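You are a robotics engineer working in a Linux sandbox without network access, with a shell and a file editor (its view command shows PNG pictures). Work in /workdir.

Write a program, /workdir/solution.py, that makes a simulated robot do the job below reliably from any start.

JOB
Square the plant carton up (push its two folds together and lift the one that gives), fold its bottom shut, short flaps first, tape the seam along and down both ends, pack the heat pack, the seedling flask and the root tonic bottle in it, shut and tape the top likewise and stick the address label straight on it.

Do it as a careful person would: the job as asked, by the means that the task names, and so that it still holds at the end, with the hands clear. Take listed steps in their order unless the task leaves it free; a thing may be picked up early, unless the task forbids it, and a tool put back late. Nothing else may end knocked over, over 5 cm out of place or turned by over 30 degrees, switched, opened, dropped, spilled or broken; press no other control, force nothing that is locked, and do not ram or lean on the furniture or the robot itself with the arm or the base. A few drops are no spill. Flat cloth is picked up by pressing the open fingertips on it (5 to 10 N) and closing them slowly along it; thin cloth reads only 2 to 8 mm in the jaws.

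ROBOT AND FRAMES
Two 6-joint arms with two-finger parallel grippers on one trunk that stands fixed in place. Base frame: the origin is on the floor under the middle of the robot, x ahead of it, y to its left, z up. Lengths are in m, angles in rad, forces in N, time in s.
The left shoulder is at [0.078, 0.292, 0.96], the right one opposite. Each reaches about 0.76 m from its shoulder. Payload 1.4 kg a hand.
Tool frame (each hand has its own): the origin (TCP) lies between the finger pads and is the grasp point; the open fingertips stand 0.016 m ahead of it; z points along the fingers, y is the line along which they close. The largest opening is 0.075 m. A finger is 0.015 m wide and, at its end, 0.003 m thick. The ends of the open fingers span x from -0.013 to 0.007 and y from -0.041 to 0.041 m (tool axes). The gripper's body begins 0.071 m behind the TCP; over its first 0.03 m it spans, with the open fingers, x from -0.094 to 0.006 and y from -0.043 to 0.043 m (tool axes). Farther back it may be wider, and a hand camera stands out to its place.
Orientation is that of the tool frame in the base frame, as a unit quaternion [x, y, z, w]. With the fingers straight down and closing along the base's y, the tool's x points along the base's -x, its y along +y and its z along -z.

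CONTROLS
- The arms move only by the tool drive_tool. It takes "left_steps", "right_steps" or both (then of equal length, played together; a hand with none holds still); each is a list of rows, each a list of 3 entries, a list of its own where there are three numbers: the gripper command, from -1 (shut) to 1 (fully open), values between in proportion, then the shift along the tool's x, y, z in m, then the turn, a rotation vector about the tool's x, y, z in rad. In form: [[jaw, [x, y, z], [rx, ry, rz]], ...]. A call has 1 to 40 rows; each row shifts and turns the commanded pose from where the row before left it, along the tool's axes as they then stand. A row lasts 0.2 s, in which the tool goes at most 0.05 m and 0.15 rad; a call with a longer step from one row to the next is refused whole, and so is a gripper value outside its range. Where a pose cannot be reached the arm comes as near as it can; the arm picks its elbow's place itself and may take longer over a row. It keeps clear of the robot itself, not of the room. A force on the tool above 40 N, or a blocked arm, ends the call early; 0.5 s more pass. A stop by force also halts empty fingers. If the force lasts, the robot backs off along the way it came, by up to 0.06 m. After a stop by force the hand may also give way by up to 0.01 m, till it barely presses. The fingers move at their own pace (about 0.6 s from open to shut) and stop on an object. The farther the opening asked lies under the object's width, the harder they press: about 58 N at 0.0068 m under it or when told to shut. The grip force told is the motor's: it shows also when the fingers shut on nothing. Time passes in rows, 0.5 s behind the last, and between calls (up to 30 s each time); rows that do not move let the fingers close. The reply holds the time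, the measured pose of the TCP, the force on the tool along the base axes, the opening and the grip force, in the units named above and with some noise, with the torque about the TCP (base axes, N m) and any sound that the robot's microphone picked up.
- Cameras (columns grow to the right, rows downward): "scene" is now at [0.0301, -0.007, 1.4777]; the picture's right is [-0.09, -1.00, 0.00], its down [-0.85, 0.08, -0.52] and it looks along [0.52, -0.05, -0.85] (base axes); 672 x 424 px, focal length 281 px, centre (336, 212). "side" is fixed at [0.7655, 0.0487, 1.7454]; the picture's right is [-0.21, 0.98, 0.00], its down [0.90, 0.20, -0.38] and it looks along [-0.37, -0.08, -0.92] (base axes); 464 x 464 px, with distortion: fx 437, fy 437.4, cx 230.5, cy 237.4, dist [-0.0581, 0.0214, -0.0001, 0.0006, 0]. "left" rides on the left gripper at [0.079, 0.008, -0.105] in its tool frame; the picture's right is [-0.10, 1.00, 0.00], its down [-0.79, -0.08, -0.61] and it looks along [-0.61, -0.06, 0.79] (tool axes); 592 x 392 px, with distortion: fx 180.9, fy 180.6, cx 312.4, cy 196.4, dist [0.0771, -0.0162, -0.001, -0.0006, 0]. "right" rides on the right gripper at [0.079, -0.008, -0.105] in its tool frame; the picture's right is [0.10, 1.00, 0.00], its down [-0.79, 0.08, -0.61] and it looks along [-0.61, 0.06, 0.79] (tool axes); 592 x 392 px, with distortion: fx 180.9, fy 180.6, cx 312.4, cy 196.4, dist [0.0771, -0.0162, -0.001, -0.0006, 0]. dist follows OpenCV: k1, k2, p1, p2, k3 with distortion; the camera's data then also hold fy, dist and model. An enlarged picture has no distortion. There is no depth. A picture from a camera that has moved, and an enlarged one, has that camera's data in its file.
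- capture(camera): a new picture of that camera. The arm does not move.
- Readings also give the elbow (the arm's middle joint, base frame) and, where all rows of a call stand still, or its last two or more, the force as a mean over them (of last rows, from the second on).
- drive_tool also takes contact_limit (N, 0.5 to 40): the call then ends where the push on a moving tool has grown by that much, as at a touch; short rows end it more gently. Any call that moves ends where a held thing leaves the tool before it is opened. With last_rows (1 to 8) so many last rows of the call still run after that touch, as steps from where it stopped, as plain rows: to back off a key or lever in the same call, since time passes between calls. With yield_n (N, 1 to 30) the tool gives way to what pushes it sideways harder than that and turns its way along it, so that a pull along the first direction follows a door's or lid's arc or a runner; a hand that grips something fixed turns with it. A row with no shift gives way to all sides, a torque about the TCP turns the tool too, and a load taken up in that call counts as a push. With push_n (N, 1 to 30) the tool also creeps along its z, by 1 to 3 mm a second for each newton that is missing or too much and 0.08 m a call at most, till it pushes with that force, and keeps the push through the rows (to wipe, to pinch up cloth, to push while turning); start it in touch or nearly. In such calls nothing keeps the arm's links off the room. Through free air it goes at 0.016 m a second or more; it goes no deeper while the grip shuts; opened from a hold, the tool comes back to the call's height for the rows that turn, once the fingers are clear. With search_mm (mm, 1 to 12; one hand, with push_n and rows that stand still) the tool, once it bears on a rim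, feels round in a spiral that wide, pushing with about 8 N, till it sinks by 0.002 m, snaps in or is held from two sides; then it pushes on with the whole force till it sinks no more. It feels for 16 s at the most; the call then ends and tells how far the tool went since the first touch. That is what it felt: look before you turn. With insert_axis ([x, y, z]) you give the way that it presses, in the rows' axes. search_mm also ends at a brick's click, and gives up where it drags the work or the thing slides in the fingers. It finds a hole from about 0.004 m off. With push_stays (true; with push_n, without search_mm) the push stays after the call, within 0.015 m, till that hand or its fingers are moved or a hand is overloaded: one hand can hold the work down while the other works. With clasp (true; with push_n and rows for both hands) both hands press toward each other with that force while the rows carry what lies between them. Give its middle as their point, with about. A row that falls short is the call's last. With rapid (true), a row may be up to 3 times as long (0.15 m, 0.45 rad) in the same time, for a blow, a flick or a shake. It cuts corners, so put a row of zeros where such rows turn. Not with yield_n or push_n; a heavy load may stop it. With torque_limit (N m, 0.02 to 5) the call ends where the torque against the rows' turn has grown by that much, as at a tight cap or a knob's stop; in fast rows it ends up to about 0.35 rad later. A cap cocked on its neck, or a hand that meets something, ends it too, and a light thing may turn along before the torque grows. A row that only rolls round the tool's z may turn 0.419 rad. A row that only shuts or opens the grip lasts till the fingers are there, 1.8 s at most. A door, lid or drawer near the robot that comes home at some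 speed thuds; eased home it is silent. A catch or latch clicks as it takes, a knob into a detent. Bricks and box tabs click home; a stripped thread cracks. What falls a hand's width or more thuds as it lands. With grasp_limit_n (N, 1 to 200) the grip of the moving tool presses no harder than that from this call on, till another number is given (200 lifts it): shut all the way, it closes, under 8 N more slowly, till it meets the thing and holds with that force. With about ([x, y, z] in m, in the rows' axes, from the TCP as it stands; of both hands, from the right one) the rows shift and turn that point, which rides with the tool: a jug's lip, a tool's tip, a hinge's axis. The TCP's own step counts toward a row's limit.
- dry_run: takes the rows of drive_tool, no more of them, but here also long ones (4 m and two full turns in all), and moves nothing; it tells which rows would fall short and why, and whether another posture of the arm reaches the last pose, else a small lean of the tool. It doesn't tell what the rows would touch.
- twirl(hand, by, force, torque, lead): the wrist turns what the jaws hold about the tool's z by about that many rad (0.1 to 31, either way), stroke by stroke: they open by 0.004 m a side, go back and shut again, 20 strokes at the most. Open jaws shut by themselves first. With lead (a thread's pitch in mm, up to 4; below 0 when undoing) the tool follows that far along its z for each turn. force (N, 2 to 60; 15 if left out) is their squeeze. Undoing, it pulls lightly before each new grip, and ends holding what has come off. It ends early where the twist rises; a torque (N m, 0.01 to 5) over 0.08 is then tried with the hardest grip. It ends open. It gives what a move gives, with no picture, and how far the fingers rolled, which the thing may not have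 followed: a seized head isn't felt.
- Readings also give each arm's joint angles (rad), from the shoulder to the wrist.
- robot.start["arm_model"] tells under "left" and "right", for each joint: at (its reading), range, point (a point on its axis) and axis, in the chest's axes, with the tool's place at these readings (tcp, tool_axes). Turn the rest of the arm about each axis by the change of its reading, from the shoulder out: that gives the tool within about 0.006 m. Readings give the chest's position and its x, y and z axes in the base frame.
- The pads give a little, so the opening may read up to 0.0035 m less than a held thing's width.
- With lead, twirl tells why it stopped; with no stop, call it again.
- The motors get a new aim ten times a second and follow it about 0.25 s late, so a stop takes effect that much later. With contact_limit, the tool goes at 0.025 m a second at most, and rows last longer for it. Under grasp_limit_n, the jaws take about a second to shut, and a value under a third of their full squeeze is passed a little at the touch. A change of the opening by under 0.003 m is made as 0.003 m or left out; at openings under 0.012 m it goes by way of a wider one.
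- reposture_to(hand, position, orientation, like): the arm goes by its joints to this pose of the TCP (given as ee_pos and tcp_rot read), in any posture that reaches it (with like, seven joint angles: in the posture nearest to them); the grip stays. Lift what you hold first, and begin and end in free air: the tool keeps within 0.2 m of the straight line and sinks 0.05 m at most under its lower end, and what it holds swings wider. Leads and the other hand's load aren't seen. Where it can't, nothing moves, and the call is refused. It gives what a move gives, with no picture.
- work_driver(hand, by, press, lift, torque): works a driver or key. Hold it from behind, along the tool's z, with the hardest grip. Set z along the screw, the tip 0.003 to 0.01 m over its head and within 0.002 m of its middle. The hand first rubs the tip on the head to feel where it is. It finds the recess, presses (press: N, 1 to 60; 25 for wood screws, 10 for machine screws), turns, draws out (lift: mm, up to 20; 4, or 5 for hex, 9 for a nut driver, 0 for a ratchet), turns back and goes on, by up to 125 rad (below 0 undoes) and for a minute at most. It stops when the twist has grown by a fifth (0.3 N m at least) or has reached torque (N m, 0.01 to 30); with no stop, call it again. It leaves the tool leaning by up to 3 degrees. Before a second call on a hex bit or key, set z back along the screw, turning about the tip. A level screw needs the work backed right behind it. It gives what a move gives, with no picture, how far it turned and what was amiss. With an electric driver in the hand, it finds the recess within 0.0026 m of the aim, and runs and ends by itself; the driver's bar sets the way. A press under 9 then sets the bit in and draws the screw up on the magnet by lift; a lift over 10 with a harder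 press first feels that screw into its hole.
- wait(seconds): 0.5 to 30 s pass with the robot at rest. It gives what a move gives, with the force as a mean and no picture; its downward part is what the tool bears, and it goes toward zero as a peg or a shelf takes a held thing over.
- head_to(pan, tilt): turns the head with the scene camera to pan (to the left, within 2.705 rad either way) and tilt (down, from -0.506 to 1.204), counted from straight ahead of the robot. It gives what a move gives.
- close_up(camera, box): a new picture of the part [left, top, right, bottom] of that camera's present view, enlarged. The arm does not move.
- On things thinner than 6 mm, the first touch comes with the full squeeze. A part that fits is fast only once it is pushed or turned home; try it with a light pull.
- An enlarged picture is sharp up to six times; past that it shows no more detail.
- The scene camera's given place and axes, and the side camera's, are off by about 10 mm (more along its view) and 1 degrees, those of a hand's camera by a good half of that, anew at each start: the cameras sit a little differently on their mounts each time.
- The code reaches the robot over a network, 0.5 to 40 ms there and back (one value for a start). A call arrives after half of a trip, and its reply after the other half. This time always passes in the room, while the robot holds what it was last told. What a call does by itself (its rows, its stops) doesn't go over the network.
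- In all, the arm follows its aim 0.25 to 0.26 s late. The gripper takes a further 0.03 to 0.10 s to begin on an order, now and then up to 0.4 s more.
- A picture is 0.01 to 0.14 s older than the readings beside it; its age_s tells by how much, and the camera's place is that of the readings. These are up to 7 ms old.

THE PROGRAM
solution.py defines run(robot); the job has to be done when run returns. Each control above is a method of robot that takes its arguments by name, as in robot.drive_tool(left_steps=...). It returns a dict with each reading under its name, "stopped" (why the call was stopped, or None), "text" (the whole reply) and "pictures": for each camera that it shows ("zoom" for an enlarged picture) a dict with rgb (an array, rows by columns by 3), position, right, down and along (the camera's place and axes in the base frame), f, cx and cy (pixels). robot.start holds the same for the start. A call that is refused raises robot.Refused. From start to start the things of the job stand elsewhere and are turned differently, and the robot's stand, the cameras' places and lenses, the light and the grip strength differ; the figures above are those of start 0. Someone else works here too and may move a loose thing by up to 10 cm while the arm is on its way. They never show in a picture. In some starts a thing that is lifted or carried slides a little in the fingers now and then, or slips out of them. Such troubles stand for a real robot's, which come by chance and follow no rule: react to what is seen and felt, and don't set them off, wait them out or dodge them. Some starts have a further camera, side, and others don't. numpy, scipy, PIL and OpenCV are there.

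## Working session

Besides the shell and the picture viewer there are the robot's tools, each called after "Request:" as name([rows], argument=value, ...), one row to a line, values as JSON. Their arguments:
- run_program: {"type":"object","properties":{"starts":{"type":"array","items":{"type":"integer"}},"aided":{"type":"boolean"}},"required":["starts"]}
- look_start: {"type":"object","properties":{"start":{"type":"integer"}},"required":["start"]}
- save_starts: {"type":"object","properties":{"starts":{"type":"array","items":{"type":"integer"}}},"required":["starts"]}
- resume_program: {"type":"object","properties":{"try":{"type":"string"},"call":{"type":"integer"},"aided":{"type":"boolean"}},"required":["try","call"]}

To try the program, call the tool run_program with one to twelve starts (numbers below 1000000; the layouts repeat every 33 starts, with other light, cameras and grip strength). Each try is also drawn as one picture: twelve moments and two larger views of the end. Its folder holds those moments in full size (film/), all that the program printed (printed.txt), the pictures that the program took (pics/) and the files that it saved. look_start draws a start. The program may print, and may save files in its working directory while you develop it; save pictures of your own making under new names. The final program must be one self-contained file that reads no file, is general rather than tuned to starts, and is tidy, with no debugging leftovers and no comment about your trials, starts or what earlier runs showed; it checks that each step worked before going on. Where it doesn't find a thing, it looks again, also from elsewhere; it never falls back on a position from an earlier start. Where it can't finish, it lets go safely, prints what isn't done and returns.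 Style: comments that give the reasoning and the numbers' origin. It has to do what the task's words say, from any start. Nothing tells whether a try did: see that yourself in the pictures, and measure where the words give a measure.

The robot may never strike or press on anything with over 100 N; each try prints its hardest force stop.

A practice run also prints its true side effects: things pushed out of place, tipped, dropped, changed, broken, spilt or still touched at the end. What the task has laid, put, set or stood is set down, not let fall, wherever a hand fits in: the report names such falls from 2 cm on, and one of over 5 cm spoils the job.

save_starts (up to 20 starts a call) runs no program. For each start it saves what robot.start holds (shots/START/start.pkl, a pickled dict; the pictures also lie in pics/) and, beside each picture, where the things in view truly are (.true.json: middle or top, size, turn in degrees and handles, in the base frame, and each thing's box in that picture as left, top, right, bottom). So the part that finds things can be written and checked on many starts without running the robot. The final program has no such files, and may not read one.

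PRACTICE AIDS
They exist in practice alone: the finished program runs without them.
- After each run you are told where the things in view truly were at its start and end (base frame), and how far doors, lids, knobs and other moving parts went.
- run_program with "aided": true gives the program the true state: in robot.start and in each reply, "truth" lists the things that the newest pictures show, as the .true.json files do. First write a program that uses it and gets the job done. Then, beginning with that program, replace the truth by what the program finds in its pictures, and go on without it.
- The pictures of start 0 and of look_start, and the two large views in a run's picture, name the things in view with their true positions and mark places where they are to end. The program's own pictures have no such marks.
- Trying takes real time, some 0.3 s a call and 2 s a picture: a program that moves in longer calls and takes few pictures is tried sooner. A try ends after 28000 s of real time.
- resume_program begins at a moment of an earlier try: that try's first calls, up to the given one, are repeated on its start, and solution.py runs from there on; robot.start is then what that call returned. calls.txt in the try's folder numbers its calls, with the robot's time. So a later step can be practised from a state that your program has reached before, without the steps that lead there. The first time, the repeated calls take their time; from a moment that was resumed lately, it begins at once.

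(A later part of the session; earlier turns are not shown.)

```bash
cd /workdir; wc -l src/*; cat src/h_i_turn.py
```

```text
   135 src/a_kin.py
   251 src/b_rig.py
   202 src/c_see.py
   101 src/d_room.py
   121 src/dev.py
   173 src/e_cal.py
   165 src/f_carton.py
   160 src/f_things.py
   124 src/g_job.py
   153 src/g_look.py
   232 src/h_hold.py
    97 src/h_i_turn.py
   263 src/h_square.py
   132 src/j_fold.py
   294 src/k_tape.py
   257 src/l_pack.py
   147 src/m_label.py
   145 src/x_job.py
    13 src/z_run.py
  3165 total


# ------------------------------------------------------- turning the carton over

CLASP = 10              # N from each side: enough to seat all four fingertips, so that the carton cannot pivot
CLASP_OPENINGS = (0.05, 0.035)          # on the end walls and on the long walls
LEVEL = 0.19            # sine of the fingers' slope: steeper than 15 degrees, their tips slide on an upright wall


def carton_way(carton, axis, xy, count):
    """The carton on its way up, a quarter turn over about this axis, and down at its new place with the axis square to the robot."""
    F, lift, way = level_frame(carton, axis), 0.02, []
    for s in np.linspace(0, 1, count):
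        R = rot(UP, min(1, 2 * s) * (math.pi / 2 - heading_of(carton, axis))) @ rot(F[:3, 1], s ** 1.5 * math.pi / 2)
        way.append(Carton(R @ carton.T[:3, :3], F[:2, 3] + s * (np.asarray(xy) - F[:2, 3]), carton.angle, carton.flaps))
    top = max(c.T[2, 3] for c in way) + lift
    heights = np.interp(np.linspace(0, 1, count), (0, 0.4, 0.75, 1), (way[0].T[2, 3] + lift, top, top, way[-1].T[2, 3] + lift))
    return [carton] + [c.moved(shifted(c.T, max(z - c.T[2, 3], lift) * UP)) for c, z in zip(way, heights)] + [way[-1]]


def clasp_way(hand, cartons, axis, pitch, x, z, inward, camera_in):
    """The hand's poses with both fingertips on the wall that faces along the axis, for each of these cartons.

    The hand swivels about the line between its fingertips, to point at least that far inward and to stay near level.
    """
    s, first, way = SIDE[hand], inv(cartons[0].T) @ level_frame(cartons[0], axis), []
    for c in cartons:
        T = c.T @ first
        slope = abs((T[:3, :3] @ rot(EY, pitch))[2, 0])
        a = max(inward, math.acos(LEVEL / max(slope, LEVEL)))
        way.append(T @ tip_pose(vec(x, s * (END, SIDE_WALL)[axis], z),
                                rot(EY, pitch) @ rot(UP, -s * a) @ frame(EX, -s * camera_in * UP), TIP_CORNER[camera_in]))
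    return way


def clasp_holds(axis):
    """For each spot on the two walls, the holds there. Both hands must press at the same spot, or the carton spins.

    The two fingertips stand along the wall's length where they can: that keeps the soft tube from shearing.
    """
    if axis == 1:
        return [[(rad(pitch), -0.075, 0.028, rad(inward), camera_in) for camera_in in (-1, 1) for inward in (55, 50) for pitch in (20, 15, 10, 25)]]
    return [[(rad(pitch), x, z, rad(inward), camera_in) for camera_in in (-1, 1) for inward in (60, 70, 80, 50)
             for pitch in (0, 15, -15, -30, -45) if abs(x) + 0.026 * math.sin(rad(abs(pitch))) < 0.048]
            for x, z in ((-0.03, 0.04), (-0.02, 0.025), (-0.038, 0.05))]


class Turning(Handling):
    """The carton is carried and turned between both hands, as it is too wide for one and too light to grip hard."""

    def plan_turn(self, axis, xy, carton):
        states, best = carton_way(carton, axis, xy, 5), (-1.0, None)
        for holds in clasp_holds(axis):
            i, k, room = self.best_ways({arm: [clasp_way(arm.hand, states, axis, *hold) for hold in holds] for arm in self.rig.arms},
                                        states, dict.fromkeys(self.rig.arms, CLASP_OPENINGS[axis]), 0.015)
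            note("carry", i, k, room)
            if room > best[0]:
                best = (room, (holds[i], holds[k]))
            if room > 0.012:
                break
        return best

    def turn_carton(self, axis, xy):
        xy = self.spot(xy)
        _, holds = self.with_room(partial(self.plan_turn, axis, xy))
        arms, way = self.rig.arms, carton_way(self.carton, axis, xy, 25)
        paths = {arm: clasp_way(arm.hand, way, axis, *hold) for arm, hold in zip(arms, holds)}
        outward = {arm: [SIDE[arm.hand] * level_frame(c, axis)[:3, 1] for c in way] for arm in arms}

        def go(steps, force, away=0.0):
            return self.rig.play({arm: [shifted(paths[arm][i], away * outward[arm][i]) for i in steps] for arm in arms},
                                 {arm: [-force * outward[arm][i] for i in steps] for arm in arms})

        for arm, hold in zip(arms, holds):
            arm.jaw, arm.push_at = jaw_for(CLASP_OPENINGS[axis]), TIP_CORNER[hold[-1]]
            self.travel(arm, shifted(paths[arm][0], 0.015 * outward[arm][0] + 0.02 * UP))
        self.check_carton()
        unturned = self.carton.changed(xy - self.carton.T[:2, 3], math.pi / 2 - heading_of(self.carton, axis))
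        self.set_carton(self.carton, way[-1], unturned)
        go([0, 0], 0, 0.008)
        for arm in arms:
            arm.settle(0.002)
        go([0, 0], 0)
        go([0, 0], CLASP)
        if DEBUG: DEBUG("clasped")
        go(range(14), CLASP)
        if DEBUG: DEBUG("mid")
        go(range(14, len(way) - 1), CLASP)
        if DEBUG: DEBUG("turned")
        self.rig.move_both(*(shifted(paths[arm][-1], -0.002 * UP) for arm in arms), step=0.005, pushes=[arm.push for arm in arms])
        squeeze = sum((arm.aim - arm.read())[:3, 3] @ outward[arm][-1] for arm in arms)
        note("squeeze", squeeze)
        if squeeze > 0.03:
            raise Mishap("the carton has slipped from between the hands")
        go([-1, -1], 0)
        go([-1, -1], 0, 0.02)
        self.set_carton(way[-1].changed(angle=math.pi / 2 - way[-1].angle), way[-1], unturned)      # standing, a sheared tube springs square
```

```bash
cd /workdir; cat src/x_job.py src/h_hold.py
```

```text
# ------------------------------------------------------------- the whole job

class Job(Labelling):
    def __init__(self, robot):
        self.rig = Rig(robot)
        self.eyes = Eyes(self.rig)
        Room.__init__(self, self.rig)
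        self.gun_home, self.lost, self.free_up_to, self.taped, self.label_is_down = None, None, math.inf, set(), False

    def prepare(self):
        rig = self.rig
        rig.call("head_to", pan=0.1, tilt=1.0)
        rig.play({arm: arm.arc(PARK[arm.hand]) for arm in rig.arms})
        if not any(calibrate(rig, self.eyes) for _ in range(3)):
            raise Mishap("the cameras cannot be matched to the flat carton")
        self.set_carton(lying(flat_pose(*see_flat(self.eyes)[0]), FLAT_ANGLE))
        self.set_table(*find_table(self.eyes.look()))
        for name in PARTS:
            self.search(name)

    def draw_back(self, arm):
        """Take the push off, let go of the carton, rise clear of it and draw away from the other arm."""
        arm.restart()
        if arm.load not in (None, "label") and self.has_lost(arm):
            self.lost = (arm.load, arm.aim @ inv(self.taken[1]))
            self.laid(arm, self.lost[1])
        if apart(arm.aim, PARK[arm.hand])[0] < 0.03:
            return
        arm.move(arm.aim)
        if arm.load is None:
            arm.grip(max(arm.jaw, jaw_for(arm.opening() + 0.012)))
            arm.move(lean_in(arm, arm.aim @ pose((0, 0, -0.035))), step=0.012)
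        for _ in range(10):
            is_clear = clearance(self.balls(arm), self.things.values()) > 0.02
            if is_clear and balls_gap(self.balls(arm), self.beside(arm)) > 0.07:
                break
            arm.move(lean_in(arm, shifted(arm.aim, 0.025 * (SIDE[arm.hand] * EY if is_clear else UP))))

    def let_go(self):
        """Draw the hands back and put down what the left one holds."""
        for arm in self.rig.arms:
            self.draw_back(arm)
        self.park(self.rig.right)
        if self.rig.left.load:
            self.rig.left.confirm_told()
        if self.rig.left.load == "gun":
            self.lay_gun(*self.taken)
        elif self.rig.left.load:
            self.set_down(self.rig.left.load, *self.taken, 0.06)

    def recover(self):
        self.let_go()
        is_tube = abs(self.carton.T[2, 2]) < 0.5 and not self.taped
        self.look_round(shear=is_tube and self.carton.angle > rad(10))
        if self.lost:
            self.find_lost(*self.lost)
            self.lost = None

    def do(self, step, has_worked):
        """Every step starts from what is seen, so after a mishap it can simply be begun again."""
        mishap = None
        for _ in range(7):
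            try:
                if mishap:
                    self.recover()
                if not has_worked():
                    step()
                    self.look_round()
                if has_worked():
                    return
                raise Mishap("it did not work")
            except (Mishap, self.rig.robot.Refused) as error:
                mishap = error
                note("MISHAP", str(error)[:150])
                if DEBUG: DEBUG("mishap")
        raise mishap

    def give_up(self):
        """Leave the place as tidy as may be, with the hands clear."""
        try:
            self.let_go()
            if self.gun_home is not None and not self.gun_is_home():
                self.carry_gun(self.gun_home)
            self.park()
        except (Mishap, self.rig.robot.Refused) as error:
            print("Could not tidy up, as %s." % error)

    def gun_is_ready(self):
        G = self.places["gun"]
        return G[1, 3] > self.bench_edge and self.rig.left.margin(G @ WORK_GRIP) > 0.02

    def gun_is_home(self):
        d, a = apart(self.places["gun"], self.gun_home)
        return d < 0.025 and a < rad(12)

    def make_room(self):
        flat = self.carton.as_flat()
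        y = self.flat_goal(vec(*flat[:2, 3], yaw_of(flat)))[1]
        note("room", y, self.bench_edge - y)
        self.free_up_to = min(y + FLAT_HALF[1] + 0.125, self.bench_edge - 0.16)
        if not self.clear_table(self.free_up_to):
            self.lay_flat_carton()
            if not self.clear_table(self.free_up_to):
                raise Mishap("an item cannot be reached")

    def stand_bottom_up(self):
        if self.carton.angle < rad(80):
            self.square_up()
        self.turn_carton(0, FOLDING_SPOT)

    def tape(self):
        if not self.gun_is_ready():
            self.carry_gun(self.crosswise())
        if self.is_untaped():
            self.bring_carton(self.taping_spot(), TAPING_HEADING, 0.014, rad(4))
        self.take_gun(WORK_GRIP)
        self.raise_gun()
        self.tape_seam()
        self.lay_gun(*self.taken)

    def closing(self, end, name):
        def folded(flap):
            return self.carton.flaps[end][flap] > rad(40)

        return [("fold the %s's short flaps in" % name, self.fold_short_flaps, lambda: folded(RIGHT)),
                ("crease the %s's far flap" % name, self.crease_far_flap, lambda: folded(FRONT) or folded(BACK)),
                ("crease the %s's near flap" % name, self.crease_near_flap, lambda: folded(FRONT) and folded(BACK)),
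                ("shut and tape the " + name, self.tape, lambda: all((end, stretch) in self.taped for stretch in STRETCHES))]

    def steps(self):
        """What is to be done, how, and the test that it has worked."""
        return [("lay the tape gun ready", lambda: self.carry_gun(self.crosswise()), self.gun_is_ready),
                ("make room", self.make_room, lambda: not self.in_the_way(self.free_up_to)),
                ("square the carton up", self.square_up, lambda: self.carton.angle > rad(86)),
                ("stand it bottom up", self.stand_bottom_up, lambda: self.carton.T[2, 2] < -0.9),
                *self.closing(BOTTOM, "bottom"),
                ("tip it on end", lambda: self.turn_carton(1, TIPPING_SPOT), lambda: self.carton.T[2, 2] > -0.5),
                ("stand it upright", lambda: self.right_carton(self.spot(PACKING_SPOT), PACKING_HEADING), lambda: self.carton.T[2, 2] > 0.9),
                *(("pack the " + name, partial(self.pack, name), lambda name=name: name not in self.places) for name in PACKING),
                *self.closing(TOP, "top"),
                ("put the tape gun back", lambda: self.carry_gun(self.gun_home), self.gun_is_home),
                ("stick the label on", self.stick_label, lambda: self.label_on_carton() is not None),
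                ("press it down", self.press_label, lambda: self.label_is_down)]


# ------------------------------------------- watching the carton and sliding it

SHORT_FLAPS, LONG_FLAPS = (RIGHT, LEFT), (FRONT, BACK)
# Where the arms' reach and their joints' ranges serve each part of the work best.
FOLDING_SPOT, TIPPING_SPOT, PACKING_SPOT = vec(0.48, 0.0), vec(0.50, 0.0), vec(0.46, 0.01)
TAPING_HEADING = rad(27)        # of the seam: the gun arm passes on its left, the holding arm on its right
STAND_OFF = pose((0, 0, -0.04))         # in the tool's frame: from where a flap is approached
TIP_CORNER = {1: vec(0.007, 0, TIP), -1: vec(-0.0065, 0, TIP)}       # on the camera's side and on the other; the pads grip there
DEBUG = None


def level_frame(carton, axis=0):
    """At the carton's middle: y along this one of its axes, to the robot's left; z up."""
    u = unit(carton.T[:3, axis] * (1, 1, 0))
    u *= np.sign(u[1])
    return pose(carton.T[:3, 3], np.column_stack([np.cross(u, UP), u, UP]))


def heading_of(carton, axis=0):
    return math.atan2(*level_frame(carton, axis)[1::-1, 1])


def with_flaps(carton, flaps, angle):
    """The carton with these of its upper flaps folded in by angle."""
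    other = copy.copy(carton)
    other.flaps = {end: f.copy() for end, f in carton.flaps.items()}
    other.flaps[carton.upper_end()][list(flaps)] = angle
    return other


def level_axis(carton):
    """Its length, unless that stands upright."""
    return int(abs(carton.T[2, 0]) > 0.5)


def uppermost_flap(carton):
    """Of a carton that stands on end."""
    return RIGHT if carton.T[2, 0] < 0 else LEFT


def slid(carton, xy, heading, count):
    """The carton on its way over the table to xy and this heading, the first state left out."""
    shift, turn = np.asarray(xy) - carton.T[:2, 3], wrap(2 * (heading - heading_of(carton, level_axis(carton)))) / 2
    return [carton.changed(s * shift, s * turn) for s in np.arange(1, count + 1) / count]


def flap_frame(carton, flap, end):
    """At the middle of a flap's crease: z toward its free edge, x toward its inner face."""
    a, b = carton.hinges()[[flap, (flap + 1) % 4]]
    inward = unit(np.cross(b - a, UP))
    return carton.T @ pose((a + b) / 2 - BOARD / 2 * inward + end * (HEIGHT / 2 - BOARD * (flap % 2)) * UP,
                           np.column_stack([inward, np.cross(end * UP, inward), end * UP]) @ rot(EY, carton.flaps[end][flap]))


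def flap_grips(depth, flap):
    """Tool poses in a flap's frame that pinch it this far under its edge, the fingers coming from above or from one end."""
    return [pose((0, -side * along, FLAP - depth), pointing(side * math.pi / 2, rad(slope), roll))
            for along, slopes in ((0, (60, 45, 80)), (0.05, (60, 45, 80, 30)), (0.095, (45, 30, 22, 15)), (0.104, (22, 15, 8)))
            for slope in slopes for side in (-1, 1) for roll in (math.pi, 0) if along < 0.06 or flap in LONG_FLAPS]


def off_flap(T, F):
    """From T, the way off the flap whose frame is F: back a little, and over its free edge."""
    return shifted(T @ pose((0, 0, -0.02)), 0.03 * F[:3, 2])


class Handling(Looking):
    """The carton's state is kept as a model, which is fitted to a picture after every move."""

    alarm_at = np.eye(4)

    def set_carton(self, carton, *or_else):
        """The state that the carton should be in, and those that it is in if the last move failed."""
        self.carton, self.or_else = carton, or_else
        self.things["carton"] = carton.hull()

    def see_carton(self, shear=False):
        """Find the carton near where it should be, or failing that farther off. Returns how far off it was."""
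        guesses = (self.carton, *self.or_else)
        for far in (False, True):
            view = self.eyes.close(np.vstack([c.plates().reshape(-1, 3) for c in guesses]), margin=0.45 if far else 0.2)
            hidden = self.hiding()
            if self.carton.T[2, 2] > 0.9:       # what is packed in it or stuck on it is no card
                hidden = np.vstack([hidden, vec(*(self.carton.T[:3, 3] + RIM * UP), 0.04)])
            fits = [fit_carton(view, hidden, guess, shear, far) for guess in guesses]
            if self.taped:      # on end it has much the same outline as bottom up
                fits = [(c, fill, score * (0.8 + 0.4 * tape_share(view, c) if c.T[2, 2] < -0.9 else 1)) for c, fill, score in fits]
            carton, fill, _ = max(fits, key=lambda fit: fit[2])
            off = np.abs(carton.plates() - self.carton.plates()).max()
            note("carton", far, carton.T[:3, 3], math.degrees(carton.angle), [int(f[2]) for f in fits], "fill %.3f off %.4f" % (fill, off))
            if fill > 0.8 if far else fill > 0.88 and off < 0.04:       # a true fit is filled by 0.9 and more
                self.set_carton(carton)
                return off
        raise Mishap("the carton is not to be seen")

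    def look_round(self, shear=False):
        self.park()
        self.see_carton(shear)
        self.survey()

    def check_carton(self):
        """With the hands over the carton, a look is only good enough to tell whether it has been moved.

        If the free look after such an alarm finds it in the same place, the hands misled, and they would again.
        """
        before = self.carton
        if apart(before.T, self.alarm_at)[0] > 0.008:
            try:
                moved = self.see_carton() > 0.022
            except Mishap:
                moved = True
            if moved:
                self.alarm_at = before.T
                raise Mishap("the carton has been moved")
            self.set_carton(before)

    def plan_pinch(self, flap, end, states, depth):
        """The room, the arm and its poses for holding this flap through these states of the carton."""
        frames = [flap_frame(c, flap, end) for c in states]
        ways, best = [[F @ grip for F in frames] for grip in flap_grips(depth, flap)], (-1.0,)
        free = self.carton_room(states[2::2]) + 0.005
        for arm in self.rig.arms:
            i, room = self.best_ways({arm: [[way[0] @ STAND_OFF, *way[::4], off_flap(way[-1], frames[-1])] for way in ways]},
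                                     [states[0], *states[::4], states[-1]], {arm: BOARD}, pinched=(flap, end))
            note("pinch", flap, arm.hand, i, room)
            best = max(best, (min(room, free), arm, ways[i]), key=lambda b: b[0])
        return best

    def pinch_flap(self, arm, T, flap, end):
        """The flap may be bent a little, so the jaws come as wide open as there is room for."""
        opening = next((width for width in (0.07, 0.055) if
                        self.room_on(arm, [T @ STAND_OFF, T], [self.carton] * 2, width, 0.01, (flap, end)) > 0.01), 0.04)
        arm.jaw, arm.push_at = jaw_for(opening), np.zeros(3)
        way, out = [T, T @ STAND_OFF], flap_frame(self.carton, flap, end)[:3, 2]
        while self.things["carton"].gap(self.balls(arm, way[-1], opening)[:FINGER_BALLS]) < 0.018 and len(way) < 7:
            way.append(lean_in(arm, shifted(way[-1] @ pose((0, 0, -0.005)), 0.01 * out)))
        self.park(self.other(arm))
        self.travel(arm, way.pop())
        self.check_carton()
        arm.settle(0.003, 2)
        arm.move(*way[::-1], step=0.015)
        note("at flap", arm.read()[:3, 3] - T[:3, 3])
        arm.settle(0.002)
        arm.grip(PINCH, 10)
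        note("pinch", opening, arm.opening(), self.rig.reply[arm.hand + "_gripper_force"])
        if not arm.is_squeezing():
            raise Mishap("the jaws missed the flap")

    def leave_flap(self, arm, carton, flap, opening=0.04):
        """Let go, and draw the whole hand clear of the carton, which stands like this now."""
        arm.grip(jaw_for(opening))
        self.set_carton(carton)
        way = [lean_in(arm, off_flap(arm.aim, flap_frame(carton, flap, carton.upper_end())))]
        while self.things["carton"].gap(self.balls(arm, way[-1])) < 0.02 and len(way) < 6:
            way.append(lean_in(arm, shifted(way[-1], 0.02 * UP)))
        arm.move(*way, step=0.02)

    def spot(self, xy):
        """This place, or the nearest to its left at which the carton can turn without touching the feeder."""
        while self.things["feeder"].gap(np.array([(*xy, TABLE + 0.04, math.hypot(END, SIDE_WALL))])) < 0.01:
            xy = xy + vec(0, 0.005)
        return xy

    def taping_spot(self):
        """The bottom's seam lies higher than the top's, so it must be nearer for the gun to reach its far end."""
        return self.spot(vec(max(0.432, self.table_edge + 0.09) if self.carton.upper_end() == BOTTOM else 0.45, 0.045))

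    def slide_carton(self, xy, heading):
        """The standing carton is led by one of its upper long flaps, or if it is on end by the uppermost flap."""
        states, end, best = [self.carton] + slid(self.carton, xy, heading, 12), self.carton.upper_end(), (-1.0,)
        flaps = [uppermost_flap(self.carton)] if level_axis(self.carton) else LONG_FLAPS
        for flap in sorted(flaps, key=lambda flap: flap_frame(self.carton, flap, end)[0, 3]):
            if best[0] < 0.012:
                best = max(best, (*self.plan_pinch(flap, end, states, 0.012), flap), key=lambda b: b[0])
        note("slide", xy, heading, best[0])
        if best[0] < 0:
            raise Mishap("no hand finds room to slide the carton")
        _, arm, way, flap = best
        self.pinch_flap(arm, way[0], flap, end)
        self.rig.play({arm: through(arm.aim, way[1:], 0.012, 0.06)})
        arm.settle(0.002)
        self.leave_flap(arm, states[-1], flap)

    def plan_push(self, arm, states):
        """The room and the way for pushing the lying tube sideways, with both fingertips at the foot of a short wall.

        A push on a leaning wall would fold the tube up, so there the fingertips glide on the table and meet the fold.
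        """
        s, height = SIDE[arm.hand], 0.03 if states[0].angle > rad(75) else 0.001
        foot = vec(0, FLAT_HALF[1] - (s < 0) * LENGTH + s * BOARD, height)
        holds = [tip_pose(foot, rot(EX, -s * rad(lean)) @ frame(-UP, -s * side * EX), TIP_CORNER[side])
                 for lean in ((35, 50, 62) if height > 0.01 else (0, 5, 10)) for side in (1, -1)]
        frames = [c.as_flat() for c in states]
        ways = [[frames[0] @ shifted(T, (0, 0.015 * s, z)) for z in (0.04, 0)] + [C @ T for C in frames] for T in holds]
        i, room = self.best_ways({arm: [[shifted(T, 0.01 * UP) for T in way] for way in ways]}, states[:1] * 2 + states, {arm: MAX_OPENING}, 0.01)
        note("push", arm.hand, i, room)
        return min(room, self.carton_room(states[1:])), ways[i]

    def push_tube(self, arm, way, goal):
        arm.jaw, arm.push_at = OPEN, vec(0, 0, TIP)
        self.travel(arm, way[0])
        self.check_carton()
        arm.move(shifted(way[1], 0.006 * UP), step=0.015)
        arm.settle()
        arm.move(way[1], push=-UP)
        arm.move(*way[2:], step=0.008, push=-UP + unit((way[-1] - way[2])[:3, 3]))
        arm.move(way[-1] @ inv(way[2]) @ way[0], step=0.015)
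        self.set_carton(goal)
        self.park()
        self.see_carton(shear=True)

    def with_room(self, plan):
        """plan(carton) gives its room first. If that is short, a lying tube is pushed to where it is not."""
        best = plan(self.carton)
        most, push = best[0] + 0.002, None
        for dy in (-0.04, 0.04, -0.07, -0.10, 0.07, -0.13) if abs(self.carton.T[2, 2]) < 0.5 else ():
            if most > 0.009:
                break
            states = [self.carton] + slid(self.carton, self.carton.T[:2, 3] + (0, dy), math.pi / 2, 4)
            arm = self.rig.left if dy < 0 else self.rig.right
            room, way = self.plan_push(arm, states)
            if room > most and (room := min(room, plan(states[-1])[0])) > most:
                most, push = room, (arm, way, states[-1])
        note("with room", best[0], most, push and push[2].T[:2, 3])
        if push:
            self.push_tube(*push)
            best = plan(self.carton)
        if best[0] < -0.004:
            raise Mishap("the hands find no room at the carton")
        return best
```

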